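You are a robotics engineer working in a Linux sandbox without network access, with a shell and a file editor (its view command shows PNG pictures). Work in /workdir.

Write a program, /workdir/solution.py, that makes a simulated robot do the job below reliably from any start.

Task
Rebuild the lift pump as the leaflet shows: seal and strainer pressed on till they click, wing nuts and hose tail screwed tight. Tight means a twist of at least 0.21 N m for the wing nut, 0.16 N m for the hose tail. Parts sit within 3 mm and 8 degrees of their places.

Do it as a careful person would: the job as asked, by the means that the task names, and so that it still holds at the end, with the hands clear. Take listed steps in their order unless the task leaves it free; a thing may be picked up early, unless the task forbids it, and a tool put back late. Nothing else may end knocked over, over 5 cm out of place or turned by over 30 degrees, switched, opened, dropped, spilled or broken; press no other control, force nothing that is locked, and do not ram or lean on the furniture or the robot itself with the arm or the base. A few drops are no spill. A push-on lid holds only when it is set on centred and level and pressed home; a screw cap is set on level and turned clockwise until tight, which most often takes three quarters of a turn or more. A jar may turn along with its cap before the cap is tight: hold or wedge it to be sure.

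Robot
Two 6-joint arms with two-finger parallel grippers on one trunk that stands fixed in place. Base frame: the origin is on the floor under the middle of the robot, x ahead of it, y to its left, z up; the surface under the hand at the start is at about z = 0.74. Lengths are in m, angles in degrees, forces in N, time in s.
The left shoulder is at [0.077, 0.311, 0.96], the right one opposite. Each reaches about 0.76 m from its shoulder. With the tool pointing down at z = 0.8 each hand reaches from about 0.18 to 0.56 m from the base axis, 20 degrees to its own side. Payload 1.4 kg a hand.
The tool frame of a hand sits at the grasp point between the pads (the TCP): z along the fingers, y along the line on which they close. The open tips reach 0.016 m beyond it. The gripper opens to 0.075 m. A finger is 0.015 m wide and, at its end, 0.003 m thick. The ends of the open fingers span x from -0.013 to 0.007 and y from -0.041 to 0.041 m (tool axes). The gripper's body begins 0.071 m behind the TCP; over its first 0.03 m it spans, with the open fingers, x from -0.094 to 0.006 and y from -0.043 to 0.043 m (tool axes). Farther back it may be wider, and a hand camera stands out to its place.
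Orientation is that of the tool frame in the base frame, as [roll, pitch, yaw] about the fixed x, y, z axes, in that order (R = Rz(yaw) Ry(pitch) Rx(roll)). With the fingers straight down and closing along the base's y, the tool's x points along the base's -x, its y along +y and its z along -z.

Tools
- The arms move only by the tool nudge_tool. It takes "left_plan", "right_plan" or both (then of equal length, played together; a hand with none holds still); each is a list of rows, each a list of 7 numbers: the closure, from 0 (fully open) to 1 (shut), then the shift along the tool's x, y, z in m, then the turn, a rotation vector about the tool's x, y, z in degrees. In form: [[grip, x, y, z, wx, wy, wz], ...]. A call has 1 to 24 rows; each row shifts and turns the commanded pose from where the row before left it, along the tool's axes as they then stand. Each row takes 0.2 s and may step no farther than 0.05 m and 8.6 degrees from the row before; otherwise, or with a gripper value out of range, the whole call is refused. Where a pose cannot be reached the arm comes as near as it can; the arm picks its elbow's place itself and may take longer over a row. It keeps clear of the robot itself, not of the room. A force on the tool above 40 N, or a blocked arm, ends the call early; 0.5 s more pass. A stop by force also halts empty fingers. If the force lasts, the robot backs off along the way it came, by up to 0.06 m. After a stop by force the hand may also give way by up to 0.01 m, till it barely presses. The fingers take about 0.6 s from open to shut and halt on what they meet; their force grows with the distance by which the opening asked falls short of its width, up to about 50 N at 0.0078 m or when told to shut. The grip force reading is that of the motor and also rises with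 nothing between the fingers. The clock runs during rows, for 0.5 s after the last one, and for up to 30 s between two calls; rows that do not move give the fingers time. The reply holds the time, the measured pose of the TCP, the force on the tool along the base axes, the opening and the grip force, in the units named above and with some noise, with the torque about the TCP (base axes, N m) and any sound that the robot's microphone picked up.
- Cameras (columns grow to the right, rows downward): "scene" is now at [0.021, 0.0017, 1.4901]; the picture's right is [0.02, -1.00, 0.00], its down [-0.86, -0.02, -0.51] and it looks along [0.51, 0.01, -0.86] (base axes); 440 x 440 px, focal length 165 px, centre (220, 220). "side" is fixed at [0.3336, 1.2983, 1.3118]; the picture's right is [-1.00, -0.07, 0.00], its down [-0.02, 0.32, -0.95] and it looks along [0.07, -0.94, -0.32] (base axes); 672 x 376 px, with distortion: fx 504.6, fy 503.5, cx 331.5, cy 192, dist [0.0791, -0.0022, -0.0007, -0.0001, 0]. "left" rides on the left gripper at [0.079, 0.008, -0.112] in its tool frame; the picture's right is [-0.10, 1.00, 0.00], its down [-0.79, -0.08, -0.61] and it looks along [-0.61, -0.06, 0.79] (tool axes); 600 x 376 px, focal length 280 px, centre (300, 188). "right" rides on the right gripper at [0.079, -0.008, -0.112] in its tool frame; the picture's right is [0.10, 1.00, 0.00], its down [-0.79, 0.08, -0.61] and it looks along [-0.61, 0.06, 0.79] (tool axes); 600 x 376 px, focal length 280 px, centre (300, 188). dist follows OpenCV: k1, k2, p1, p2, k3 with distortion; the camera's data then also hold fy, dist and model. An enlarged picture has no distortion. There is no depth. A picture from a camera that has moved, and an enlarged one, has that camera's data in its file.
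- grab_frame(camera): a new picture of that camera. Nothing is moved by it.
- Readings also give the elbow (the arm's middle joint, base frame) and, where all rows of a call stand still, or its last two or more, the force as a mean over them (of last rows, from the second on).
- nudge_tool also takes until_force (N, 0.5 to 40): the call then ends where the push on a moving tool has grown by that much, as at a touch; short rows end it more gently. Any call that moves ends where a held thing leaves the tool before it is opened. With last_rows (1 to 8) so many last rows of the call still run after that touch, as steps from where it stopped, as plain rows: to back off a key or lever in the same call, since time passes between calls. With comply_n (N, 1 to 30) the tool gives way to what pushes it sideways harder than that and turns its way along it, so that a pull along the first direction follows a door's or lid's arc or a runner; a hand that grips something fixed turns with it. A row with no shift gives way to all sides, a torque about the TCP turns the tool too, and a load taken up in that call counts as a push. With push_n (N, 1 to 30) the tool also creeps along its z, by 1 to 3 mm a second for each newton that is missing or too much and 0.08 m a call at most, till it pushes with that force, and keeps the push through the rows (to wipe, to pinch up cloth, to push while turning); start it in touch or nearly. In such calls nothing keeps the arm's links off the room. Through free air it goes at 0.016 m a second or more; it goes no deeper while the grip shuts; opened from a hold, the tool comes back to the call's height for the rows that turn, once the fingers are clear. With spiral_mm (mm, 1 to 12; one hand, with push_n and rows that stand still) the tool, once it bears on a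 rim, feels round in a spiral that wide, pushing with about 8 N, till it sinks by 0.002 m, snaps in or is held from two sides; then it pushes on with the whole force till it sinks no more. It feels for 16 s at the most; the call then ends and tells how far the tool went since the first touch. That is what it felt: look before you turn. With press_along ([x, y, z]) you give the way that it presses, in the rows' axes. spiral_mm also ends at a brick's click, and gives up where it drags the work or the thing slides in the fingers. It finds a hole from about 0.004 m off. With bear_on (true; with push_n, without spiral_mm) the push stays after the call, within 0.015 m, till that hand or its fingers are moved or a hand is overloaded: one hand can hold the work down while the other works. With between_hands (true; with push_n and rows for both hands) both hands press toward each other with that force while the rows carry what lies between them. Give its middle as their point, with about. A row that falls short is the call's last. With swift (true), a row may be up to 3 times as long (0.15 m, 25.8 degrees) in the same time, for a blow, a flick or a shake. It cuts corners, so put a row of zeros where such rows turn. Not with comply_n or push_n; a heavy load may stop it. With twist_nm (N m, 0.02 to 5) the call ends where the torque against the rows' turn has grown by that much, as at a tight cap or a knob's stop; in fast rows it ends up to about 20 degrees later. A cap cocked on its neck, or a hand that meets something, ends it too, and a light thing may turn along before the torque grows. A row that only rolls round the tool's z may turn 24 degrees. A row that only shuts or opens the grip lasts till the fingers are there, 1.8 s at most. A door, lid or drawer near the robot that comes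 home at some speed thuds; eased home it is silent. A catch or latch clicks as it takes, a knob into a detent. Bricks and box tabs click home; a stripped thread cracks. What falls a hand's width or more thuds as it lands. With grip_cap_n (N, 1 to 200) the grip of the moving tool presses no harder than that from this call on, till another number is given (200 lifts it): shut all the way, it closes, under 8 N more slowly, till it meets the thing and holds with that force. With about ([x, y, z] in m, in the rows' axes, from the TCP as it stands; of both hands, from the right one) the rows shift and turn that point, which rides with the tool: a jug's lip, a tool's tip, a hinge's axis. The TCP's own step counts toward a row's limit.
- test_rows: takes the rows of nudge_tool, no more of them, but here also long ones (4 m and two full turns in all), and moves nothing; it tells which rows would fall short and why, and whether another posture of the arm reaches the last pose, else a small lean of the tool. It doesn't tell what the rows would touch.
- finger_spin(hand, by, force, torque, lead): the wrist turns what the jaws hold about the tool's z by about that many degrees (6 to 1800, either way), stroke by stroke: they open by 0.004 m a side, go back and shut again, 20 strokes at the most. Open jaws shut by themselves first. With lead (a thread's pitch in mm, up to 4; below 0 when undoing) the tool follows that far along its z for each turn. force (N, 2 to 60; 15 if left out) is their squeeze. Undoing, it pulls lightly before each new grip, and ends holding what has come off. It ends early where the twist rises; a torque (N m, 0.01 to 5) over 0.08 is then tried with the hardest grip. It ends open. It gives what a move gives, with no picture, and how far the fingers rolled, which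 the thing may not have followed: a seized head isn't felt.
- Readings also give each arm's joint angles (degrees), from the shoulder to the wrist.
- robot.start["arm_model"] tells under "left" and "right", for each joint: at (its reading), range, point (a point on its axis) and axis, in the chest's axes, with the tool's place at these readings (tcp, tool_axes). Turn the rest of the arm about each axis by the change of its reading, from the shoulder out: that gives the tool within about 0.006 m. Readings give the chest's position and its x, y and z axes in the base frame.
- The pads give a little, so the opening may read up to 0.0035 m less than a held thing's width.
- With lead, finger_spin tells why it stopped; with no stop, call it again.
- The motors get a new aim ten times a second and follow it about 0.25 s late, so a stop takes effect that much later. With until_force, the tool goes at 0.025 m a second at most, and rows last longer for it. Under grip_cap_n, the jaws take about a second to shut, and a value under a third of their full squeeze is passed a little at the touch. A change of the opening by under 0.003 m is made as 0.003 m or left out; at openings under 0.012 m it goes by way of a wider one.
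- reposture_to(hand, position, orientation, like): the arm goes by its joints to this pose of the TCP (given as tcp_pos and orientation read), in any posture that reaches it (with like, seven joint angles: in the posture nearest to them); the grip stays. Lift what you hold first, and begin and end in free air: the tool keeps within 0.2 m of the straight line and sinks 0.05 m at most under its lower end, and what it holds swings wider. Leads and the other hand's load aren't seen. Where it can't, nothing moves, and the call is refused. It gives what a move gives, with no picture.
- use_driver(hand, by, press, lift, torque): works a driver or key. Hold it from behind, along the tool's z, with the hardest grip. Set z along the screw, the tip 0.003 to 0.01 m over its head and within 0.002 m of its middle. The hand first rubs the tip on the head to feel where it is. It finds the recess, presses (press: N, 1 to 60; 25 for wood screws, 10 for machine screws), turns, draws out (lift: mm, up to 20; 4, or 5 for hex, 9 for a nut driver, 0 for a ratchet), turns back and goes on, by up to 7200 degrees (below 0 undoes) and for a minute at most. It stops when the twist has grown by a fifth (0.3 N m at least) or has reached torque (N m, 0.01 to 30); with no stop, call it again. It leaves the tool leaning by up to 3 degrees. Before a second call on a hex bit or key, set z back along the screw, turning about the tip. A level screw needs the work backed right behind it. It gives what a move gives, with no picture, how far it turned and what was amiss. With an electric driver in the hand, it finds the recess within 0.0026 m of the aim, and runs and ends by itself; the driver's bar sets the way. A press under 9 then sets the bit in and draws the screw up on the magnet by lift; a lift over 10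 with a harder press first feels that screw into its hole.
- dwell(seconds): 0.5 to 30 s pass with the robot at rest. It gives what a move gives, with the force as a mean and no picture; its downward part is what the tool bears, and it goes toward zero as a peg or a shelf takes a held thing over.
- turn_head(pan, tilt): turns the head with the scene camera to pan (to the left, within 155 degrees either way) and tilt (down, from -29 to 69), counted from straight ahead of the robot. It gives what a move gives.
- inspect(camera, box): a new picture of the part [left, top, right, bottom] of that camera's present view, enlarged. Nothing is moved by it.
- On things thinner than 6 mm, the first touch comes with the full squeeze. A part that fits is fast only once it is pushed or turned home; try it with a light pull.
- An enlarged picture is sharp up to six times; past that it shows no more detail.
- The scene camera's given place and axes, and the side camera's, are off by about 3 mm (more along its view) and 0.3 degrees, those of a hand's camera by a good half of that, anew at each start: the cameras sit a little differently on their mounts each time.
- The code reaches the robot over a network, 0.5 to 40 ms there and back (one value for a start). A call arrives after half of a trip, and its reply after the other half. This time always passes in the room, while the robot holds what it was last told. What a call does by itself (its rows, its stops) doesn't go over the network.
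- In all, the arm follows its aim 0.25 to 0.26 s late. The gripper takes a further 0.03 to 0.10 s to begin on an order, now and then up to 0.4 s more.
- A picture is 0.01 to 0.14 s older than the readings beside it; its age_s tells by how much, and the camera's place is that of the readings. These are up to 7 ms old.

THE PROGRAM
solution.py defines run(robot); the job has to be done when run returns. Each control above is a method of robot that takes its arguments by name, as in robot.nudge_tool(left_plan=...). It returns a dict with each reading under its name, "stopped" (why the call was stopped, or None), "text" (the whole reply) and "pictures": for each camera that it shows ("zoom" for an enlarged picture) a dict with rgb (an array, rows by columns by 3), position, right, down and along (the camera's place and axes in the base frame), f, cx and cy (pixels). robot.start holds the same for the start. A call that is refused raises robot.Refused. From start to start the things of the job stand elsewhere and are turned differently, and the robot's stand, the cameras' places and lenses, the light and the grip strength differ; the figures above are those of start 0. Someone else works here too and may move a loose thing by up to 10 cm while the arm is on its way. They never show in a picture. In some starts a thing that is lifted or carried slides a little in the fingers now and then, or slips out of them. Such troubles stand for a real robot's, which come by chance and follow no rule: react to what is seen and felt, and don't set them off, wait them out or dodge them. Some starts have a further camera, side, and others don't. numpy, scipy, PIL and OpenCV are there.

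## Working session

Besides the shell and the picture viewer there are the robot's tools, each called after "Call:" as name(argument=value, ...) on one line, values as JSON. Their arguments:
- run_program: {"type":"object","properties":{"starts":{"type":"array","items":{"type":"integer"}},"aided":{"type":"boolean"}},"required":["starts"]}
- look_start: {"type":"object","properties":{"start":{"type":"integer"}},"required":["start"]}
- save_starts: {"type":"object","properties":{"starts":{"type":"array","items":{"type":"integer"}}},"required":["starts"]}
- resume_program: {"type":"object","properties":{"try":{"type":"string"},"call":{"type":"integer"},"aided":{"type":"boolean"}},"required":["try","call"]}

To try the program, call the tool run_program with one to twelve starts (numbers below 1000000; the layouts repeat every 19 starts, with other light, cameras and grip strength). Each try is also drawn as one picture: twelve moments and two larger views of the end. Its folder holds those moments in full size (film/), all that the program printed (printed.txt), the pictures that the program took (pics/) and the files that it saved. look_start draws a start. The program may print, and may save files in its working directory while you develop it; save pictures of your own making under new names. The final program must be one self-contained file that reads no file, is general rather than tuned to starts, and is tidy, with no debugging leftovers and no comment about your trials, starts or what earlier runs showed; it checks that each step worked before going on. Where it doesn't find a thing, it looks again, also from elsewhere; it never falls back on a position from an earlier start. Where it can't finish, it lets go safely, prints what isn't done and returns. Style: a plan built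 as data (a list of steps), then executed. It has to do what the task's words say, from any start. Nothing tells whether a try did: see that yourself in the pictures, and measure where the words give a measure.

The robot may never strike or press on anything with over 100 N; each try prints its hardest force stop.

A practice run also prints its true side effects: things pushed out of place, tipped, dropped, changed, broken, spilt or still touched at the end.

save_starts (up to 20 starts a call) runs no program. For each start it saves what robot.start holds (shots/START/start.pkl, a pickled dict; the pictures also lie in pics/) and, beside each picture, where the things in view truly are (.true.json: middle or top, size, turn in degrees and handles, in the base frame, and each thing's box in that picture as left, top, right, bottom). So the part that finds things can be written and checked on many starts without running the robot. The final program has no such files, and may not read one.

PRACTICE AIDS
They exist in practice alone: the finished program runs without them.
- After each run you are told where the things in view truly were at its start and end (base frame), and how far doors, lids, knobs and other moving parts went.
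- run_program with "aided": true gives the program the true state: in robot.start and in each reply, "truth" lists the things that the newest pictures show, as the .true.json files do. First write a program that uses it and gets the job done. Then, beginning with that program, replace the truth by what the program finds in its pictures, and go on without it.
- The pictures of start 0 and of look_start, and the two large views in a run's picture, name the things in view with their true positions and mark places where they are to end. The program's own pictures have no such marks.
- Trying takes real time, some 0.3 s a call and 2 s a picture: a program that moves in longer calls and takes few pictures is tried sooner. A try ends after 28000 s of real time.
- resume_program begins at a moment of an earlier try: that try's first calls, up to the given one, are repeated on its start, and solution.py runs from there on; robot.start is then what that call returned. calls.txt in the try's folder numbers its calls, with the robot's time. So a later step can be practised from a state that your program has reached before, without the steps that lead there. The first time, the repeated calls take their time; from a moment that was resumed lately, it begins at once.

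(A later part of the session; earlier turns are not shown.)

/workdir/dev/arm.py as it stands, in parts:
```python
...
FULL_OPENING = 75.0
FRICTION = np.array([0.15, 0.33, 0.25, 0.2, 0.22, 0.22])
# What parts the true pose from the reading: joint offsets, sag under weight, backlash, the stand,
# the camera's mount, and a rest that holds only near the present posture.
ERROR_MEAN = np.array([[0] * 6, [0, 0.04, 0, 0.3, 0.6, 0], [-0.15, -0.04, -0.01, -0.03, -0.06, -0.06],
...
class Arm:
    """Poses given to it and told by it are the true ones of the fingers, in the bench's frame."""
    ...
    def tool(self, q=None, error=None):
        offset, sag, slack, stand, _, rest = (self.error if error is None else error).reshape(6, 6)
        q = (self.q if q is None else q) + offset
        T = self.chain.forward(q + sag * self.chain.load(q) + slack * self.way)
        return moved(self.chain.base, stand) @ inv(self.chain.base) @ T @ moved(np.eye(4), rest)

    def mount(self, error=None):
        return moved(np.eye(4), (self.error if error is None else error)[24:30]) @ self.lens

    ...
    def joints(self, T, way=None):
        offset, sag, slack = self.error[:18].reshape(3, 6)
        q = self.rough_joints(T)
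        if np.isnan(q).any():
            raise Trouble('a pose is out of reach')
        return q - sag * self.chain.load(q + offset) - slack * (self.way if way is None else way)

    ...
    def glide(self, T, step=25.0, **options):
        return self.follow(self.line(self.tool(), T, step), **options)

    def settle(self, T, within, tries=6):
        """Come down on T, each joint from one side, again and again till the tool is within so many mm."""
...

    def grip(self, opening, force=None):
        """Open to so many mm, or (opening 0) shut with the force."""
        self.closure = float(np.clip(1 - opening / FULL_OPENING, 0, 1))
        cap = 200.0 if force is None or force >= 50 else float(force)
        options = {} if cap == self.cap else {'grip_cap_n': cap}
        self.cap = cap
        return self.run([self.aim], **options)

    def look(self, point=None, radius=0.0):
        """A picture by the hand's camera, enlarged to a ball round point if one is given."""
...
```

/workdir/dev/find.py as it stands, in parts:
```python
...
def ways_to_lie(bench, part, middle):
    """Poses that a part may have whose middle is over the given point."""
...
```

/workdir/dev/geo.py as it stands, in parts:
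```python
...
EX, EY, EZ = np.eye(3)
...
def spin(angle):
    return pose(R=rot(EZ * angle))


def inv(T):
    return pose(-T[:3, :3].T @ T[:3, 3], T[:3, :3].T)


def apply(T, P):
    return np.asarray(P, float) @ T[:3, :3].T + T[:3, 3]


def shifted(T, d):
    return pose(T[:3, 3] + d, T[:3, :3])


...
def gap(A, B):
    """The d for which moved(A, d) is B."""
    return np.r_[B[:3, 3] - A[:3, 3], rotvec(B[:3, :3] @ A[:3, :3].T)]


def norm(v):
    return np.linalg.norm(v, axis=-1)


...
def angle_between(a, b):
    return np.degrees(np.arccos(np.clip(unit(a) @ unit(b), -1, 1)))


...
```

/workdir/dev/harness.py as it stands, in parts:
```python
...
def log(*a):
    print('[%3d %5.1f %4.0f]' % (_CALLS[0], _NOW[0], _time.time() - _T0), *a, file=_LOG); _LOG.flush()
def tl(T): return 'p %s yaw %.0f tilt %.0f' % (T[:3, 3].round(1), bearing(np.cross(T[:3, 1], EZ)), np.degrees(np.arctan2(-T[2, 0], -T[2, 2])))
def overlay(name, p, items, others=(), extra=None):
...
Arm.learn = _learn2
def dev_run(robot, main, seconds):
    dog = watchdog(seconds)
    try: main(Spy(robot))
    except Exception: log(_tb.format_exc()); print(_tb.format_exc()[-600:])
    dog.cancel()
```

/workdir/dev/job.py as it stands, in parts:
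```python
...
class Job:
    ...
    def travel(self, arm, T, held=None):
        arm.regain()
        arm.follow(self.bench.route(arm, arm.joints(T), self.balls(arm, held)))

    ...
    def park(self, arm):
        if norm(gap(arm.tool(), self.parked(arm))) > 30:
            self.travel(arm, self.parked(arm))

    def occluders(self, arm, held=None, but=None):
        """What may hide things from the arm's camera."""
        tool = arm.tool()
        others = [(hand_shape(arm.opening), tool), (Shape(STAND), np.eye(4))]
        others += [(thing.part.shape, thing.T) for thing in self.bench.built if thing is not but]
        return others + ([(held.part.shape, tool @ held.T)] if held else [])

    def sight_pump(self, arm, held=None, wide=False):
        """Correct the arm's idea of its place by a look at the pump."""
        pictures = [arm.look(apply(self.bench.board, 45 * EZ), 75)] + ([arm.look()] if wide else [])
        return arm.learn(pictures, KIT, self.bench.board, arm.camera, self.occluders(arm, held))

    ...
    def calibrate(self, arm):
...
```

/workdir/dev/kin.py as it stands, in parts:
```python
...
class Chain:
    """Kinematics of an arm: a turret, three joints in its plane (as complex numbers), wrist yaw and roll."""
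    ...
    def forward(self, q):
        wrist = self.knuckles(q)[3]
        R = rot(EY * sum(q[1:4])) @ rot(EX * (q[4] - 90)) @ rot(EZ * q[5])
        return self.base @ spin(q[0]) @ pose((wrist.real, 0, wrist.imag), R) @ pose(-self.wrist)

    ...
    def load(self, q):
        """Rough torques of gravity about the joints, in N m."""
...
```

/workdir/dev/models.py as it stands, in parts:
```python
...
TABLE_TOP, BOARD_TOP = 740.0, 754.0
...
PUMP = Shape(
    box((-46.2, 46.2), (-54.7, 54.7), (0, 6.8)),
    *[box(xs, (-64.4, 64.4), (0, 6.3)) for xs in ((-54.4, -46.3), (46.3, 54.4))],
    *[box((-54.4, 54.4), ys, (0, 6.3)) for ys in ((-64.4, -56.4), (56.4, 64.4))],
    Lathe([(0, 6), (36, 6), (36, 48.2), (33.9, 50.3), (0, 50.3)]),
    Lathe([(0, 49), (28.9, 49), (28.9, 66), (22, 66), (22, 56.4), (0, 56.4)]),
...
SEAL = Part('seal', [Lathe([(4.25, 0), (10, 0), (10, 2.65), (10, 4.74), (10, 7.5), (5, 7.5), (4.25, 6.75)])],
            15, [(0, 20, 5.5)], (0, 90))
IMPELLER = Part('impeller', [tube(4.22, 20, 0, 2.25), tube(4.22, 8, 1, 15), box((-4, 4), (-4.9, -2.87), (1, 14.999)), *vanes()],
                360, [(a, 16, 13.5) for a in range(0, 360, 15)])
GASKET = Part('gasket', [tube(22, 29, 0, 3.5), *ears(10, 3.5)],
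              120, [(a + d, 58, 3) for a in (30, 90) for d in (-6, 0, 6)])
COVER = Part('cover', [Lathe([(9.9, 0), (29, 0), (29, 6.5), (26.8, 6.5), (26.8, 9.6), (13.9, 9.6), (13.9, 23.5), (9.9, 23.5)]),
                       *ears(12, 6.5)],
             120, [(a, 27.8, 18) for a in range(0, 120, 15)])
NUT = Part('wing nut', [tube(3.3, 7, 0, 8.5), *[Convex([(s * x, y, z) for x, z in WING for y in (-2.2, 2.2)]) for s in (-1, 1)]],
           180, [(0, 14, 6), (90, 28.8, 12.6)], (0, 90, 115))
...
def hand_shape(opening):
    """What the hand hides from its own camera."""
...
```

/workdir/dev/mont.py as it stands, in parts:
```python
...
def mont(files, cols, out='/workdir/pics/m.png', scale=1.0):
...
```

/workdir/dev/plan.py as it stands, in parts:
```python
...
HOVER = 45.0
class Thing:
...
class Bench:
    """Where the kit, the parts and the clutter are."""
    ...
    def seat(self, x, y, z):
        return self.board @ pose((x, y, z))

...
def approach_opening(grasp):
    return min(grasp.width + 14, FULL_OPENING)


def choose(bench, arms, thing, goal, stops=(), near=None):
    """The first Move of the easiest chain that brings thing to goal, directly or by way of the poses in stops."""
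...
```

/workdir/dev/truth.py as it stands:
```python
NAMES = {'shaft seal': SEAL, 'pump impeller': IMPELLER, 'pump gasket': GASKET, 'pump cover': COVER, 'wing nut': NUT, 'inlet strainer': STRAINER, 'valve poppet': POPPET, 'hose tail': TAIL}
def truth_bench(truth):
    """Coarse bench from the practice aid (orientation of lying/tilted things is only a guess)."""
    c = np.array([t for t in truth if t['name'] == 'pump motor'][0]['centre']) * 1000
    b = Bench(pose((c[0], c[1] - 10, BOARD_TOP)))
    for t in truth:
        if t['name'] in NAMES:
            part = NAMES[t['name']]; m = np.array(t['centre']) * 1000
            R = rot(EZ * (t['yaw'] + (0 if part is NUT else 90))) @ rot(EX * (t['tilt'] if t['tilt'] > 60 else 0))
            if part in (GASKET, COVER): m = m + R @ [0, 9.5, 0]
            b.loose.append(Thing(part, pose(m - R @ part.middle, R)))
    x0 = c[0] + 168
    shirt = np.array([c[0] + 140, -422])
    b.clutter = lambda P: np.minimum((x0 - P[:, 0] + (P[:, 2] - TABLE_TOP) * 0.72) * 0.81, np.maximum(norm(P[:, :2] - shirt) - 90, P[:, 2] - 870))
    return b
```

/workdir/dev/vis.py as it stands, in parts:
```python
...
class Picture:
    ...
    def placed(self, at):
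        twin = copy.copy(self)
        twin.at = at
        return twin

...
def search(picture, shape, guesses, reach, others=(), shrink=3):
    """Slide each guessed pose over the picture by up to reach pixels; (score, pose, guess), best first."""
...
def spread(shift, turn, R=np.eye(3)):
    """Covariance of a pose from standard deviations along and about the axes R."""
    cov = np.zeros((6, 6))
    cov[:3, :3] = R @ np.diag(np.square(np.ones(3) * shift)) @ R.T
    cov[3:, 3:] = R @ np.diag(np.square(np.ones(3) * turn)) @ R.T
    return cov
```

```bash
cd /workdir
python3 - <<'E'
import re
s=open('/workdir/dev/arm.py').read()
s=s.replace("""FRICTION = np.array([0.15, 0.33, 0.25, 0.2, 0.22, 0.22])
""","""FRICTION = np.array([0.15, 0.33, 0.25, 0.2, 0.22, 0.22])
STIFFNESS = np.array([70, 70, 70, 14, 10, 10.0])
""")
s=s.replace("""    def grip(self, opening, force=None):""","""    def lead(self, force, torque=(0, 0, 0)):
        \"\"\"How far the aim must lead the joints for the tool to exert a force and a torque.\"\"\"
        here = self.chain.forward(self.q)
        J = np.array([gap(here, self.chain.forward(self.q + d)) / 0.01 for d in 0.01 * np.eye(6)])
        return np.degrees(J @ np.r_[np.degrees(force) / 1000, torque] / STIFFNESS)

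    def shift(self, d, steps=1, **options):
        \"\"\"Move the motors' aim on by what takes the tool d further.\"\"\"
        T = self.tool()
        start = self.aim - self.joints(T)
        return self.run([start + self.joints(shifted(T, d * i / steps)) for i in range(1, steps + 1)], **options)

    def grip(self, opening, force=None):""")
open('/workdir/dev/arm.py','w').write(s)

s=open('/workdir/dev/job.py').read()
s+='''
    def make_way(self, arm):
        for other in self.arms:
            if other is not arm:
                self.park(other)

    def sight(self, arm, thing, reach, guesses=None):
        """Find a thing anew in the hand's camera, within reach of where it is thought to be."""
        picture = arm.look(thing.middle, thing.part.radius + reach)
        result = identify(self.bench, picture, thing.part, guesses or [thing.T], reach, self.occluders(arm, but=thing))
        if result.share > 0.35:
            thing.T = result.T
        return result.share > 0.35

    def sight_held(self, arm, held, shift=1.0, turn=3.0):
        """Measure how the held part sits between the fingers."""
        picture = arm.look(apply(arm.tool(), held.middle), held.part.radius + 5).placed(arm.mount())
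        others = [(hand_shape(arm.opening), np.eye(4))]
        start = search(picture, held.part.shape, [held.T], 2 * shift * picture.f / 140, others)[0][1]
        doubt = spread((shift, 0.5, shift), (2, turn, 2)) + spread(0, (0, 0, 3), held.T[:3, :3])
        result = fit([picture], held.part.shape, start, held.T, doubt, others)
        if result.share > 0.35:
            held.T = result.T
        return result.share > 0.35

    def take(self, thing, move):
        """Grip a thing from the hover above it and lift it; the thing as it sits in the hand."""
        arm, part = move.arm, thing.part
        arm.glide(shifted(move.start, 10 * EZ))
        arm.settle(move.start, 1.0, 3)
        self.sight(arm, thing, 4)
        arm.grip(0, part.squeeze)
        held = Thing(part, inv(arm.tool()) @ thing.T)
        pinch = held.T @ move.grasp.T
        held.T = inv(move.grasp.T)
        arm.glide(shifted(move.start, HOVER * EZ))
        self.sight_held(arm, held, 2.0, 5.0)
        return held
'''
open('/workdir/dev/job.py','w').write(s)

s=open('/workdir/dev/harness.py').read()
s=s.replace("def dev_run(", '''_sight = Job.sight
def _sight2(self, arm, thing, *a, **k):
    before = thing.T; ok = _sight(self, arm, thing, *a, **k)
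    log(' sight', thing.part.name, ok, 'share %.2f' % _LAST['fit'].share, gap(before, thing.T), 'mid', thing.middle, 'tilt %.0f' % angle_between(thing.T[:3, 2], EZ), overlay('sight' + thing.part.name, _LAST['pic'], [(thing.part.shape, thing.T)], self.occluders(arm, but=thing)))
    return ok
Job.sight = _sight2
_sh = Job.sight_held
def _sh2(self, arm, held, *a, **k):
    before = held.T; ok = _sh(self, arm, held, *a, **k)
    log(' held', held.part.name, ok, 'share %.2f' % _LAST['fit'].share, gap(before, held.T), 'at', held.T[:3, 3], 'open %.1f' % arm.opening, overlay('held' + held.part.name, _LAST['pic'].placed(arm.mount()), [(held.part.shape, held.T)], [(hand_shape(arm.opening), np.eye(4))]))
    return ok
Job.sight_held = _sh2
_LAST = {}
_look = Arm.look
def _look2(self, *a, **k):
    _LAST['pic'] = _look(self, *a, **k); return _LAST['pic']
Arm.look = _look2
_fit = fit
def fit(*a, **k):
    _LAST['fit'] = _fit(*a, **k); return _LAST['fit']
_identify = identify
def identify(*a, **k):
    _LAST['fit'] = _identify(*a, **k); return _LAST['fit']
def snap(name, p): log('  snap', overlay(name, p, []))
def true_of(robot, part):
    return [((np.array(t['centre']) * 1000).round(1).tolist(), t['yaw'], t['tilt']) for t in robot.truth or [] if NAMES.get(t['name']) is part]
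PARTS = {p.name: p for p in NAMES.values()}
def checkpoint(job, name):
    st = dict(calls=_CALLS[0], arms=[{k: v for k, v in a.__dict__.items() if k not in ('robot', 'reply', 'chain', 'view')} for a in job.arms],
              chains=[a.chain.__dict__ for a in job.arms], views=[dict(f=a.view['f'], cx=a.view['cx'], cy=a.view['cy'], shape=a.view['rgb'].shape) for a in job.arms], board=job.bench.board,
              loose=[(t.part.name, t.T) for t in job.bench.loose], built=[(t.part.name, t.T) for t in job.bench.built],
              clutter=getattr(job.bench.clutter, '__dict__', {}))
    pickle.dump(st, open('ck_%s.pkl' % name, 'wb')); log('CHECKPOINT', name, 'call', _CALLS[0])
def restore(robot, blob):
    import base64, zlib
    st = pickle.loads(zlib.decompress(base64.b64decode(blob))); _CALLS[0] = st['calls']
    job = Job.__new__(Job); job.robot = robot; job.arms = []
    for d, c, v in zip(st['arms'], st['chains'], st['views']):
        a = Arm.__new__(Arm); a.__dict__.update(d); a.robot = robot; a.chain = Chain.__new__(Chain); a.chain.__dict__.update(c)
        a.view = dict(v, rgb=np.zeros(v['shape'], np.uint8)); a.reply = robot.start; job.arms.append(a)
    job.bench = Bench(st['board']); job.bench.clutter = fake_clutter(st['board'][0, 3])
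    if st['clutter']:
        job.bench.clutter = Clutter.__new__(Clutter); job.bench.clutter.__dict__.update(st['clutter'])
    job.bench.loose = [Thing(PARTS[n], T) for n, T in st['loose']]; job.bench.built = [Thing(PARTS[n], T) for n, T in st['built']]
    return job
def dev_run(''')
open('/workdir/dev/harness.py','w').write(s)

s=open('/workdir/dev/truth.py').read()
i=s.index("    x0 = c[0] + 168")
s=s[:i]+'''    b.clutter = fake_clutter(c[0])
    return b
def fake_clutter(x):
    x0 = x + 168
    shirt = np.array([x + 140, -422])
    return lambda P: np.minimum((x0 - P[:, 0] + (P[:, 2] - TABLE_TOP) * 0.72) * 0.81, np.maximum(norm(P[:, :2] - shirt) - 90, P[:, 2] - 870))
'''
open('/workdir/dev/truth.py','w').write(s)
E
cat > build.sh <<'E'
#!/bin/bash
# usage: build.sh experiment [checkpoint.pkl]  (dev build with harness)
cd /workdir/dev; cat geo.py vis.py kin.py models.py arm.py plan.py find.py job.py truth.py dog.py harness.py > ../solution.py
if [ -n "$2" ]; then python3 -c "
import base64,zlib,pickle
b=open('/workdir/$2','rb').read(); print('BLOB = %r' % base64.b64encode(zlib.compress(b)))
import sys; print('resume at call', pickle.loads(b)['calls'], file=sys.stderr)" >> ../solution.py; else echo "BLOB = None" >> ../solution.py; fi
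cat $1.py >> ../solution.py
python3 -c "import ast;ast.parse(open('/workdir/solution.py').read())"
E
cat > dev/x2.py <<'E'

def fetch(job, robot, part, goal, index=0):
    bench = job.bench
    thing = [t for t in bench.loose if t.part is part][index]
    move = choose(bench, job.arms, thing, goal)
    guesses = ways_to_lie(bench, part, thing.middle) if part in (COVER, NUT) else None
    for _ in range(3):
        arm = move.arm; job.make_way(arm); arm.grip(approach_opening(move.grasp))
        log('PLAN', part.name, arm.hand, tl(move.start), '->', tl(move.end), move.grasp.width, move.grasp.margin)
        job.travel(arm, shifted(move.start, HOVER * EZ))
        job.sight(arm, thing, 12, guesses); guesses = None; log('  truth', true_of(robot, part))
        old, move = move, choose(bench, job.arms, thing, goal, near=move.start)
        if move.arm is arm and norm(gap(old.start, move.start)) < 20 and old.grasp.width == move.grasp.width: break
    held = job.take(thing, move); bench.loose.remove(thing)
    log('  truth', true_of(robot, part), 'est', apply(arm.tool(), held.middle))
    return arm, held, move

def tool_for(held, goal, like):
    spins = held.part.spins if held.part.period != 15 else np.array([spin(a) for a in range(0, 360, 2)])
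    T = goal @ spins @ inv(held.T)
    return T[(T[:, :3, :3] * like[:3, :3]).sum((1, 2)).argmax()]

def state(job, robot, arm, held, goal, tag, look=False):
    if look: snap(tag, arm.look(apply(goal, held.part.middle), 40))
    r = arm.reply
    log('  ', tag, 'part-goal', (arm.tool() @ held.T)[:3, 3] - goal[:3, 3], 'lag', arm.aim - arm.q, 'F', r[arm.hand + '_wrist_force'], r[arm.hand + '_wrist_torque'], 'open %.1f' % arm.opening, true_of(robot, held.part) if look else '')

def insert(job, robot, arm, held, move, goal, entry):
    T = tool_for(held, goal, move.end)
    job.travel(arm, shifted(T, (entry + 25) * EZ), held)
    job.sight_pump(arm, held); job.sight_held(arm, held)
    T = tool_for(held, goal, move.end)
    arm.glide(shifted(T, (entry + 8) * EZ)); job.sight_pump(arm, held)
    log('  settle', arm.settle(shifted(T, (entry + 2) * EZ), 0.5), arm.trim)
    job.sight_pump(arm, held)
    state(job, robot, arm, held, goal, 'above', True)
    arm.shift(-6 * EZ, 4); state(job, robot, arm, held, goal, 'entered')
    arm.shift(-(entry - 4 + 4) * EZ, 6); state(job, robot, arm, held, goal, 'down', True)

def press(job, robot, arm, held, goal, forces):
    for f in forces:
        r = arm.run([arm.q + arm.lead(-f * EZ)], 0.3); arm.run([arm.aim] * 4)
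        state(job, robot, arm, held, goal, 'press %d' % f)
        if arm.adrift: break
    state(job, robot, arm, held, goal, 'pressed', True)
    arm.run([arm.q], 0.3); state(job, robot, arm, held, goal, 'eased', True)

def leave(job, robot, arm, held, move, goal):
    T = arm.tool(); thing = Thing(held.part, T @ held.T)
    arm.grip(move.grasp.width + 6); arm.glide(shifted(T, HOVER * EZ))
    job.bench.built.append(thing); job.sight_pump(arm)
    p = arm.look(thing.middle, held.part.radius + 15)
    r = fit([p], held.part.shape, thing.T, thing.T, spread((0.3, 0.3, 3), (1, 1, 3)), job.occluders(arm, but=thing) + [(PUMP, job.bench.board)])
    thing.T = r.T
    log('  left at', (inv(job.bench.board) @ r.T)[:3, 3], r.share, overlay('left', p, [(held.part.shape, r.T)]), true_of(robot, held.part))

def main(robot):
    job = Job(robot); L, R = job.arms
    job.bench = truth_bench(robot.start['truth'])
    job.park(L); job.park(R)
    robot.grab_frame(camera='scene'); job.bench = bench = truth_bench(robot.truth)
    job.calibrate(R); job.park(R); job.calibrate(L)
    checkpoint(job, 'cal')
    for part, z, entry, forces in ((SEAL, 56.4, 22.6, (4, 8, 12, 16, 20, 25, 30)), (IMPELLER, 64, 15, (3,)), (GASKET, 66, 19.7, (3,)), (COVER, 69.5, 16.2, (3,))):
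        goal = bench.seat(0, 0, z)
        arm, held, move = fetch(job, robot, part, goal)
        insert(job, robot, arm, held, move, goal, entry)
        press(job, robot, arm, held, goal, forces)
        leave(job, robot, arm, held, move, goal)
        checkpoint(job, part.name)
def run(robot): dev_run(robot, main, 900)
E
./build.sh x2
```

```text
(no output)
```

Call:
run_program(starts=[6], aided=true)

```text
start 6: the program ran to its end; ended at 130 s after 140 calls; force stops 0; side effects: none; picture: runs/010_start6/film.png
truly, at the start (base frame, m): pump impeller middle [0.32, 0.2, 0.769], turned -90.0 degrees; pump gasket middle [0.43, 0.184, 0.764], turned -90.0 degrees; pump cover middle [0.354, -0.285, 0.762], turned -161.0 degrees; valve poppet middle [0.412, 0.297, 0.773], turned -99.0 degrees; shaft seal middle [0.32, 0.135, 0.765], turned -90.0 degrees; wing nut middle [0.507, 0.136, 0.761], turned 90.0 degrees; wing nut middle [0.533, -0.108, 0.749], turned -89.0 degrees; wing nut middle [0.233, -0.224, 0.747], turned -63.0 degrees; inlet strainer middle [0.239, -0.072, 0.751], turned -6.0 degrees; hose tail middle [0.488, 0.271, 0.772], turned -66.0 degrees; pump motor middle [0.395, 0.03, 0.797], turned -90.0 degrees; lift pump kit board middle [0.395, 0.02, 0.753], turned -90.0 degrees; lift pump leaflet middle [0.666, 0.012, 0.873], turned -91.0 degrees; orange t-shirt middle [0.534, -0.422, 0.777], its own corners (two of the hem, then the upper outer ends) [[0.462, -0.421, 0.741], [0.533, -0.408, 0.742], [0.586, -0.511, 0.741], [0.485, -0.348, 0.742]], the middle of its top edge [0.623, -0.433, 0.745], 18% lying open
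truly, at the end (base frame, m): pump impeller middle [0.395, 0.02, 0.833], turned -92.0 degrees; pump gasket middle [0.43, 0.183, 0.764], turned -92.0 degrees; pump cover middle [0.354, -0.285, 0.762], turned -161.0 degrees; valve poppet middle [0.412, 0.297, 0.773], turned -99.0 degrees; shaft seal middle [0.395, 0.02, 0.815], turned -109.0 degrees; wing nut middle [0.507, 0.138, 0.761], turned 91.0 degrees; wing nut middle [0.533, -0.108, 0.749], turned -89.0 degrees; wing nut middle [0.233, -0.224, 0.747], turned -63.0 degrees; inlet strainer middle [0.239, -0.072, 0.751], turned -6.0 degrees; hose tail middle [0.488, 0.271, 0.772], turned -66.0 degrees; pump motor middle [0.395, 0.03, 0.797], turned -90.0 degrees; lift pump kit board middle [0.395, 0.02, 0.753], turned -90.0 degrees; lift pump leaflet middle [0.666, 0.012, 0.873], turned -91.0 degrees; orange t-shirt middle [0.534, -0.422, 0.777], its own corners (two of the hem, then the upper outer ends) [[0.462, -0.421, 0.741], [0.533, -0.408, 0.742], [0.586, -0.511, 0.741], [0.485, -0.348, 0.742]], the middle of its top edge [0.623, -0.433, 0.745], 18% lying open
Traceback (most recent call last):
  File "solution.py", line 1180, in dev_run
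    try: main(Spy(robot))
         ~~~~^^^^^^^^^^^^
  File "solution.py", line 1249, in main
    arm, held, move = fetch(job, robot, part, goal)
                      ~~~~~^^^^^^^^^^^^^^^^^^^^^^^^
  File "solution.py", line 1191, in fetch
    arm = move.arm; job.make_way(arm); arm.grip(approach_opening(move.grasp))
          ^^^^^^^^
AttributeError: 'NoneType' object has no attribute 'arm'
```

```bash
cd /workdir; cut -c1-260 runs/010_start6/log.txt | grep -v "joints allow"; cat dev/mont.py
```

```text
[  5   5.8    5]  learn right True [-0.  0. -0. -0.  0. -0.] mount [-1.78  2.34  0.92] o001_learn
[  7   5.8    6]  learn right True [-0.19 -0.53  1.51 -0.59 -0.63  1.1 ] mount [-1.78  2.34  0.91] o002_learn
[ 10   8.2    8]  learn right True [ 0.54 -0.51  0.51 -0.04 -0.12 -0.15] mount [-1.78  2.34  0.91] o003_learn
[ 13  10.8   11]  learn right True [ 0.54 -0.71 -0.68 -0.08 -0.1  -0.01] mount [-1.78  2.34  0.92] o004_learn
[ 16  13.2   14]  learn right True [-0.17 -0.25  0.33  0.11 -0.04 -0.11] mount [-1.77  2.33  0.93] o005_learn
[ 19  18.5   18]  learn left True [ 0.  0. -0.  0.  0. -0.] mount [ 0.62  0.87 -2.22] o006_learn
[ 21  18.5   19]  learn left True [-4.12  1.23  1.68 -1.99  1.6   0.23] mount [ 0.62  0.87 -2.22] o007_learn
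[ 24  20.9   21]  learn left True [ 2.56  2.39  0.94 -0.06 -0.13  0.24] mount [ 0.64  0.87 -2.28] o008_learn
[ 27  23.3   24]  learn left True [ 0.4   0.44 -2.08  0.01  0.07  0.01] mount [ 0.64  0.87 -2.28] o009_learn
[ 30  25.8   27]  learn left True [ 0.77  0.38  0.14  0.01 -0.01  0.2 ] mount [ 0.61  0.88 -2.22] o010_learn
[ 30  25.8   27] CHECKPOINT cal call 30
[ 32  31.5   32] PLAN seal right p [319.2 133.6 780. ] yaw 60 tilt 20 -> p [393.8  18.8 829.1] yaw 45 tilt 20 20 3
[ 34  35.8   35]  sight seal True share 0.65 [ 1.26 -1.31 -0.25  0.08  0.12  4.36] mid [321.27 133.68 764.75] tilt 0 o011_sightseal
[ 34  35.8   35]   truth [([320.0, 135.0, 765.0], -90.0, 0)]
[ 39  42.5   42]  sight seal True share 0.49 [-1.59  2.04 -0.08  0.08 -0.16 -0.93] mid [319.67 135.71 764.67] tilt 0 o012_sightseal
[ 42  44.4   45]  held seal True share 0.56 [-3.37  0.12 -2.42 -0.04 -0.68  0.01] at [ 1.51  0.12 15.75] open 18.7 o013_heldseal
[ 42  44.4   45]   truth [([321.0, 134.0, 811.0], -90.0, 0)] est [320.48 135.08 810.22]
[ 44  46.2   47]  learn right True [ 0.11 -0.59 -0.2  -0.06  0.01 -0.11] mount [-1.76  2.32  0.94] o014_learn
[ 45  46.2   48]  held seal True share 0.51 [ 0.04 -0.02 -0.01  0.05  0.07 -0.02] at [ 1.55  0.1  15.73] open 18.7 o015_heldseal
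[ 47  47.2   49]  learn right True [ 0.1   0.43  0.29  0.06 -0.05 -0.03] mount [-1.76  2.31  0.94] o016_learn
[ 48  48.9   51]   settle [-0.22 -0.26 -0.28 -0.09 -0.05  0.16] [ 0.03  0.21 -0.26 -0.04  0.04  0.07]
[ 49  48.9   52]  learn right True [ 0.07 -0.13 -0.05 -0.01  0.01 -0.02] mount [-1.76  2.31  0.93] o017_learn
[ 50  48.9   53]   snap o018_above
[ 50  48.9   53]    above part-goal [-0.06 -0.28 24.35] lag [ 0.24  0.63 -0.27  0.04  0.39  0.24] F [-0.5, -0.2, 0.0] [-0.01, 0.01, 0.0] open 18.7 [([395.0, 19.0, 838.0], -108.0, 1)]
[ 51  50.5   54]    entered part-goal [ 0.46  0.44 19.55] lag [ 0.19  0.69 -0.1  -0.01  0.29  0.2 ] F [-0.1, 0.0, 0.6] [0.03, 0.02, 0.02] open 18.7 
[ 53  52.2   58]   snap o019_down
[ 53  52.2   58]    down part-goal [0.16 0.33 0.96] lag [ 0.19  1.18  0.02 -0.53  0.3   0.17] F [-0.2, -0.7, 6.5] [-0.07, 0.03, -0.01] open 18.7 [([395.0, 20.0, 816.0], -108.0, 0)]
[ 55  54.3   63]    press 4 part-goal [-0.5   0.86  1.45] lag [-0.03  1.66  0.61  0.94 -0.13 -0.02] F [0.2, 0.8, 4.7] [-0.06, 0.01, 0.02] open 18.7 
[ 57  56.6   68]    press 8 part-goal [-0.44 -0.17  0.86] lag [0.08 3.06 1.34 1.75 0.17 0.04] F [0.3, 1.2, 9.4] [-0.04, 0.05, -0.02] open 18.7 
[ 59  58.9   73]    press 12 part-goal [-0.83 -0.1  -0.02] lag [-0.02  4.47  2.19  2.62  0.07 -0.16] F [-0.7, -0.6, 12.4] [-0.03, -0.02, -0.03] open 18.7 
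[ 61  61.2   79]    press 16 part-goal [-1.2  -0.39 -1.11] lag [-0.02  5.85  3.17  3.25  0.28  0.01] F [-1.2, -0.9, 18.1] [-0.01, 0.01, 0.0] open 18.7 
[ 63  63.4   83]    press 20 part-goal [-2.13 -2.22 -3.  ] lag [ 0.07  7.25  3.96  3.81  0.34 -0.01] F [0.2, 0.0, 22.5] [-0.05, 0.07, 0.0] open 18.7 
[ 65  65.8   89]    press 25 part-goal [-4.99 -4.53 -8.71] lag [ 0.01  8.67  4.76  4.84  0.39 -0.08] F [-1.2, -0.7, 27.2] [0.0, 0.0, -0.05] open 18.7 
[ 67  68.0   94]    press 30 part-goal [-5.82 -4.4  -9.71] lag [-0.08 10.67  6.33  5.15  0.44 -0.19] F [-0.2, 0.3, 34.7] [-0.02, 0.06, 0.0] open 18.7 
[ 68  68.0   94]   snap o020_pressed
[ 68  68.0   94]    pressed part-goal [ -5.93  -5.06 -10.08] lag [-0.   10.76  6.07  5.34  0.53 -0.11] F [-0.2, 0.3, 34.7] [-0.02, 0.06, 0.0] open 18.7 [([395.0, 20.0, 816.0], -108.0, 2)]
[ 70  70.8  101]   snap o021_eased
[ 70  70.8  101]    eased part-goal [-0.68  0.6   0.68] lag [-0.    1.41 -0.01  0.95  0.09 -0.11] F [0.5, -0.4, 4.5] [0.02, -0.02, -0.05] open 18.7 [([395.0, 20.0, 816.0], -108.0, 2)]
[ 73  73.0  105]  learn right True [ 0.61 -0.21  0.22 -0.01 -0.08 -0.04] mount [-1.76  2.31  0.94] o022_learn
[ 74  73.0  105]   left at [-0.33  0.08 58.05] 0.556214520927188 o023_left [([395.0, 20.0, 815.0], -109.0, 0)]
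[ 74  73.0  105] CHECKPOINT seal call 74
[ 76  77.2  108] PLAN impeller left p [318.5 201.5 787.3] yaw -45 tilt 10 -> p [393.5  21.5 843.8] yaw -45 tilt 10 16 3.5
[ 78  79.4  110]  sight impeller True share 0.46 [-0.52  0.24  0.21  0.05  0.03  1.88] mid [319.48 200.23 769.21] tilt 0 o024_sightimpeller
[ 78  79.4  110]   truth [([320.0, 200.0, 769.0], -90.0, 0)]
[ 81  82.0  113]  sight impeller True share 0.40 [ 0.05  0.47  0.04 -0.8   0.3   0.11] mid [319.57 200.81 769.24] tilt 1 o025_sightimpeller
[ 84  84.0  117]  held impeller False share 0.35 [0. 0. 0. 0. 0. 0.] at [ 2.34  0.   25.79] open 14.5 o026_heldimpeller
[ 84  84.0  117]   truth [([319.0, 200.0, 814.0], -90.0, 0)] est [319.35 201.05 814.52]
[ 86  86.1  120]  learn left True [-0.12  0.4  -0.37  0.04 -0.01  0.06] mount [ 0.62  0.89 -2.23] o027_learn
[ 87  86.1  121]  held impeller True share 0.43 [ 0.58 -0.16  0.51  0.35  0.32  0.06] at [ 2.92 -0.16 26.3 ] open 14.5 o028_heldimpeller
[ 89  87.1  123]  learn left True [ 0.2  -0.04  0.03 -0.01 -0.    0.06] mount [ 0.62  0.89 -2.23] o029_learn
[ 90  88.8  124]   settle [ 0.18 -0.02  0.64  0.2  -0.06  0.16] [ 0.03  0.1  -0.2  -0.21  0.03  0.06]
[ 91  88.8  125]  learn left True [-0.38 -0.56 -0.19 -0.02  0.01 -0.08] mount [ 0.63  0.89 -2.28] o030_learn
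[ 92  88.8  126]   snap o031_above
[ 92  88.8  126]    above part-goal [-0.6  -0.68 16.31] lag [0.14 0.41 0.03 0.03 0.1  0.21] F [1.0, -1.4, 0.4] [0.0, 0.01, 0.02] open 14.5 [([394.0, 19.0, 841.0], -92.0, 0)]
[ 93  90.4  128]    entered part-goal [-0.34  0.07 11.98] lag [ 0.06  0.64  0.03 -0.14  0.12  0.1 ] F [-1.3, 0.2, 2.8] [-0.02, -0.03, 0.01] open 14.5 
[ 95  92.1  132]   snap o032_down
[ 95  92.1  132]    down part-goal [-0.12 -0.35  8.24] lag [ 0.1   1.65  0.94 -1.69  0.18  0.18] F [-0.3, 0.4, 6.5] [0.03, 0.06, 0.01] open 14.5 [([395.0, 20.0, 834.0], -92.0, 1)]
[ 97  94.2  136]    press 3 part-goal [0.15 0.3  7.66] lag [-0.01  1.2   0.32  0.28  0.15 -0.07] F [-0.9, 0.6, 3.2] [-0.01, -0.02, -0.01] open 14.5 
[ 98  94.2  137]   snap o033_pressed
[ 98  94.2  137]    pressed part-goal [-0.02  0.13  7.93] lag [ 0.02  1.16  0.46  0.13  0.15 -0.03] F [-0.9, 0.6, 3.2] [-0.01, -0.02, -0.01] open 14.5 [([395.0, 20.0, 834.0], -92.0, 1)]
[100  94.9  139]   snap o034_eased
[100  94.9  139]    eased part-goal [0.15 0.03 8.2 ] lag [ 0.02  0.04  0.    0.04  0.03 -0.04] F [0.3, 0.7, 0.3] [-0.06, 0.02, 0.02] open 14.5 [([395.0, 20.0, 834.0], -92.0, 1)]
[103  97.0  142]  learn left True [-0.01  0.16 -0.17  0.01 -0.01  0.01] mount [ 0.63  0.89 -2.28] o035_learn
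[104  97.0  142]   left at [ 0.19  0.14 72.46] 0.5170576426079028 o036_left [([395.0, 20.0, 834.0], -92.0, 1)]
[104  97.0  142] CHECKPOINT impeller call 104
[105  98.4  143] PLAN gasket left p [425.7 196.  773. ] yaw -30 tilt 20 -> p [390.7  22.5 830.8] yaw -30 tilt 20 58 6.3
[107 100.9  145]  sight gasket True share 0.72 [ 0.39  1.32  0.51  0.05 -0.2  -0.12] mid [430.38 194.81 764.51] tilt 0 o037_sightgasket
[107 100.9  145]   truth [([430.0, 184.0, 764.0], -90.0, 0)]
[111 105.1  149]  sight gasket True share 0.64 [ 0.26  0.94 -0.08 -0.07  0.01  0.15] mid [430.64 195.75 764.44] tilt 0 o038_sightgasket
[114 107.5  155]  held gasket False share 0.06 [0. 0. 0. 0. 0. 0.] at [-0.97  0.   11.82] open 0.0 o039_heldgasket
[114 107.5  155]   truth [([430.0, 183.0, 764.0], -92.0, 0)] est [434.24 194.87 812.12]
[115 108.4  157]    <reposture_to {'hand': 'left'}> stopped=None 
[117 110.4  159]  learn left True [-1.26 -1.05 -0.42  0.02  0.09 -0.08] mount [ 0.65  0.87 -2.31] o040_learn
[118 110.4  160]  held gasket False share 0.08 [0. 0. 0. 0. 0. 0.] at [-0.97  0.   11.82] open 0.0 o041_heldgasket
[120 111.4  162]  learn left True [ 0.79  0.73  0.24  0.01 -0.07  0.08] mount [ 0.64  0.88 -2.26] o042_learn
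[126 120.7  180]   settle [ 1.58 -1.15 -4.2  -0.05 -0.28 -0.06] [ 0.12  0.6   0.6   0.6  -0.18  0.14]
[127 120.7  181]  learn left True [ 0.11 -0.12  0.23 -0.01 -0.02  0.01] mount [ 0.64  0.88 -2.26] o043_learn
[128 120.7  182]   snap o044_above
[128 120.7  182]    above part-goal [-1.69  0.86 26.51] lag [ 0.29  1.43  1.23 -1.99  0.02  0.44] F [-0.8, -0.2, 9.4] [0.07, 0.12, 0.02] open 0.0 [([430.0, 183.0, 764.0], -92.0, 0)]
[129 122.3  184]    entered part-goal [-1.69  0.97 25.81] lag [ 0.27  1.9   1.75 -2.92 -0.01  0.41] F [-0.2, 0.8, 10.3] [0.03, 0.07, 0.04] open 0.0 
[131 124.0  188]   snap o045_down
[131 124.0  188]    down part-goal [-1.67  1.39 24.69] lag [ 0.26  4.24  2.39 -4.98  0.01  0.17] F [-3.0, 1.5, 17.5] [0.05, 0.15, 0.05] open 0.0 [([430.0, 183.0, 764.0], -92.0, 0)]
[133 126.5  193]    press 3 part-goal [-1.62  1.83 25.22] lag [-0.04  1.14  0.81  0.35 -0.08 -0.08] F [-1.7, 0.8, 3.8] [-0.02, -0.03, 0.0] open 0.0 
[134 126.5  194]   snap o046_pressed
[134 126.5  194]    pressed part-goal [-1.92  1.65 25.33] lag [ 0.01  1.12  0.88  0.24 -0.07 -0.03] F [-1.7, 0.8, 3.8] [-0.02, -0.03, 0.0] open 0.0 [([430.0, 183.0, 764.0], -92.0, 0)]
[136 127.5  196]   snap o047_eased
[136 127.5  196]    eased part-goal [-2.63  0.19 26.44] lag [ 0.18  0.17 -0.03  0.08 -0.08  0.01] F [3.3, -4.1, 0.2] [0.09, 0.05, -0.05] open 0.0 [([430.0, 183.0, 764.0], -92.0, 0)]
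[139 129.6  199]  learn left True [ 0.41  0.76  0.02  0.07 -0.06  0.06] mount [ 0.63  0.88 -2.27] o048_learn
[140 129.6  199]   left at [-2.64  0.2  93.32] 0.07741035277653896 o049_left [([430.0, 183.0, 764.0], -92.0, 0)]
[140 129.6  199] CHECKPOINT gasket call 140
[140 129.6  204] Traceback (most recent call last):
  File "solution.py", line 1180, in dev_run
    try: main(Spy(robot))
         ~~~~^^^^^^^^^^^^
  File "solution.py", line 1249, in main
    arm, held, move = fetch(job, robot, part, goal)
                      ~~~~~^^^^^^^^^^^^^^^^^^^^^^^^
  File "solution.py", line 1191, in fetch
    arm = move.arm; job.make_way(arm); arm.grip(approach_opening(move.grasp))
          ^^^^^^^^
AttributeError: 'NoneType' object has no attribute 'arm'

import sys, cv2, numpy as np, os
def mont(files, cols, out='/workdir/pics/m.png', scale=1.0):
    ims = []
    for f in files:
        im = cv2.imread(f) if isinstance(f, str) else f.copy()
        if scale != 1: im = cv2.resize(im, None, fx=scale, fy=scale, interpolation=cv2.INTER_AREA if scale < 1 else cv2.INTER_CUBIC)
        if isinstance(f, str): cv2.putText(im, os.path.basename(f)[:-4], (3, 14), 0, 0.5, (0, 0, 255), 1)
        ims.append(im)
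    H = max(i.shape[0] for i in ims); W = max(i.shape[1] for i in ims)
    ims = [cv2.copyMakeBorder(i, 0, H - i.shape[0], 0, W - i.shape[1], 0) for i in ims]
    while len(ims) % cols: ims.append(ims[0] * 0)
    cv2.imwrite(out, np.vstack([np.hstack(ims[i:i + cols]) for i in range(0, len(ims), cols)]))
if __name__ == '__main__':
    mont(sys.argv[3:], int(sys.argv[1]), scale=float(sys.argv[2]))
```

```bash
cd /workdir/runs/010_start6; python3 ../../dev/mont.py 3 0.7 o011*.png o013*.png o018*.png o019*.png o020*.png o023*.png o024*.png o026*.png o031*.png o032*.png o036*.png o038*.png; python3 -c "
import cv2;print(cv2.imread('o011_sightseal.png').shape)"
```

```text
(376, 600, 3)
```

View /workdir/pics/m.png

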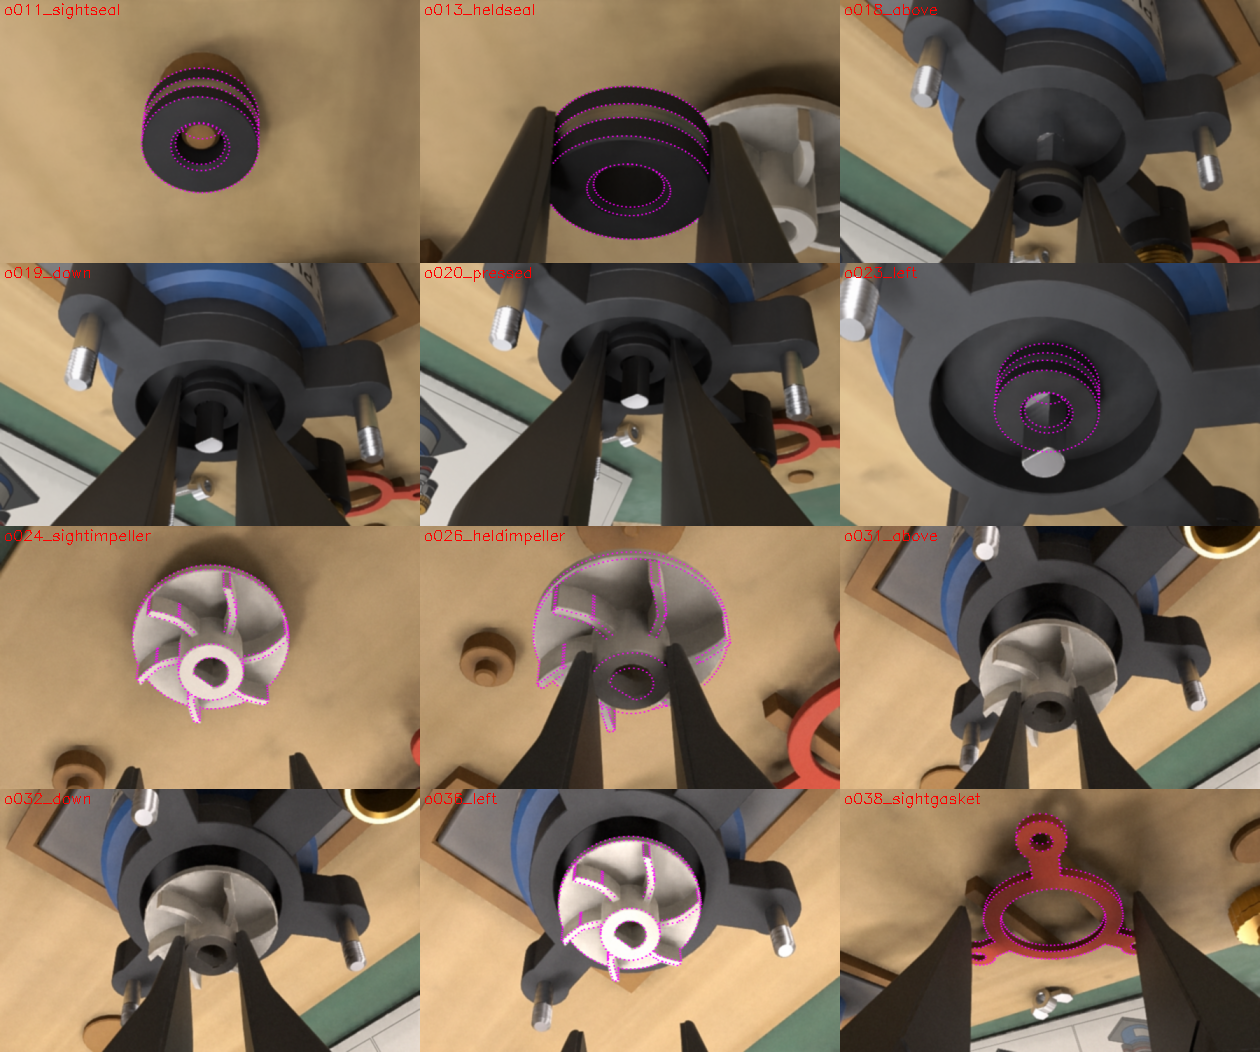

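```bash
cd /workdir/runs/010_start6; grep "joints allow" log.txt | grep -v "of: \[[-0-9., ]*\]$" | cut -c1-400; grep -c . log.txt; ls pics | head -80 | tr '\n' ' '; python3 - <<'E'
import cv2,pickle,numpy as np
ims=[]
for n,box in (('o023_left',(200,80,400,330)),('o036_left',(180,60,420,310)),('o038_sightgasket',(130,20,470,280)),('o039_heldgasket',(100,20,500,300))):
    im=pickle.load(open(n+'.pkl','rb'))['shot']['rgb'][:,:,::-1][box[1]:box[3],box[0]:box[2]]
    im=(255*(im/255.)**0.6).astype(np.uint8)
    ims.append(cv2.resize(im,None,fx=480/im.shape[0],fy=480/im.shape[0],interpolation=cv2.INTER_CUBIC))
import sys; sys.path.insert(0,'../../dev')
from mont import mont
mont(ims,2)
E
```

```text
[113 107.5  155]    <nudge_tool {}> stopped=stopped in row 2 (left hand): the held thing left the tool; the commanded pose is now the measured one left joints allow a turn about the tool's z of: [100.0, -130.0] | stopped in row 2 (left hand): the held thing left the tool; the commanded pose is now the measured one
114
000_left.json 000_left.png 000_right.json 000_right.png 000_scene.json 000_scene.png 000_side.json 000_side.png 003_scene.json 003_scene.png 005_zoom.json 005_zoom.png 006_zoom.json 006_zoom.png 007_right.json 007_right.png 009_zoom.json 009_zoom.png 010_right.json 010_right.png 013_zoom.json 013_zoom.png 014_right.json 014_right.png 016_zoom.json 016_zoom.png 017_right.json 017_right.png 021_zoom.json 021_zoom.png 022_zoom.json 022_zoom.png 023_left.json 023_left.png 025_zoom.json 025_zoom.png 026_left.json 026_left.png 029_zoom.json 029_zoom.png 030_left.json 030_left.png 032_zoom.json 032_zoom.png 033_left.json 033_left.png 039_zoom.json 039_zoom.png 045_zoom.json 045_zoom.png 048_zoom.json 048_zoom.png 051_zoom.json 051_zoom.png 052_zoom.json 052_zoom.png 054_zoom.json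 054_zoom.png 056_zoom.json 056_zoom.png 057_zoom.json 057_zoom.png 061_zoom.json 061_zoom.png 078_zoom.json 078_zoom.png 081_zoom.json 081_zoom.png 084_zoom.json 084_zoom.png 085_zoom.json 085_zoom.png 090_zoom.json 090_zoom.png 094_zoom.json 094_zoom.png 097_zoom.json 097_zoom.png 099_zoom.json 099_zoom.png 
```

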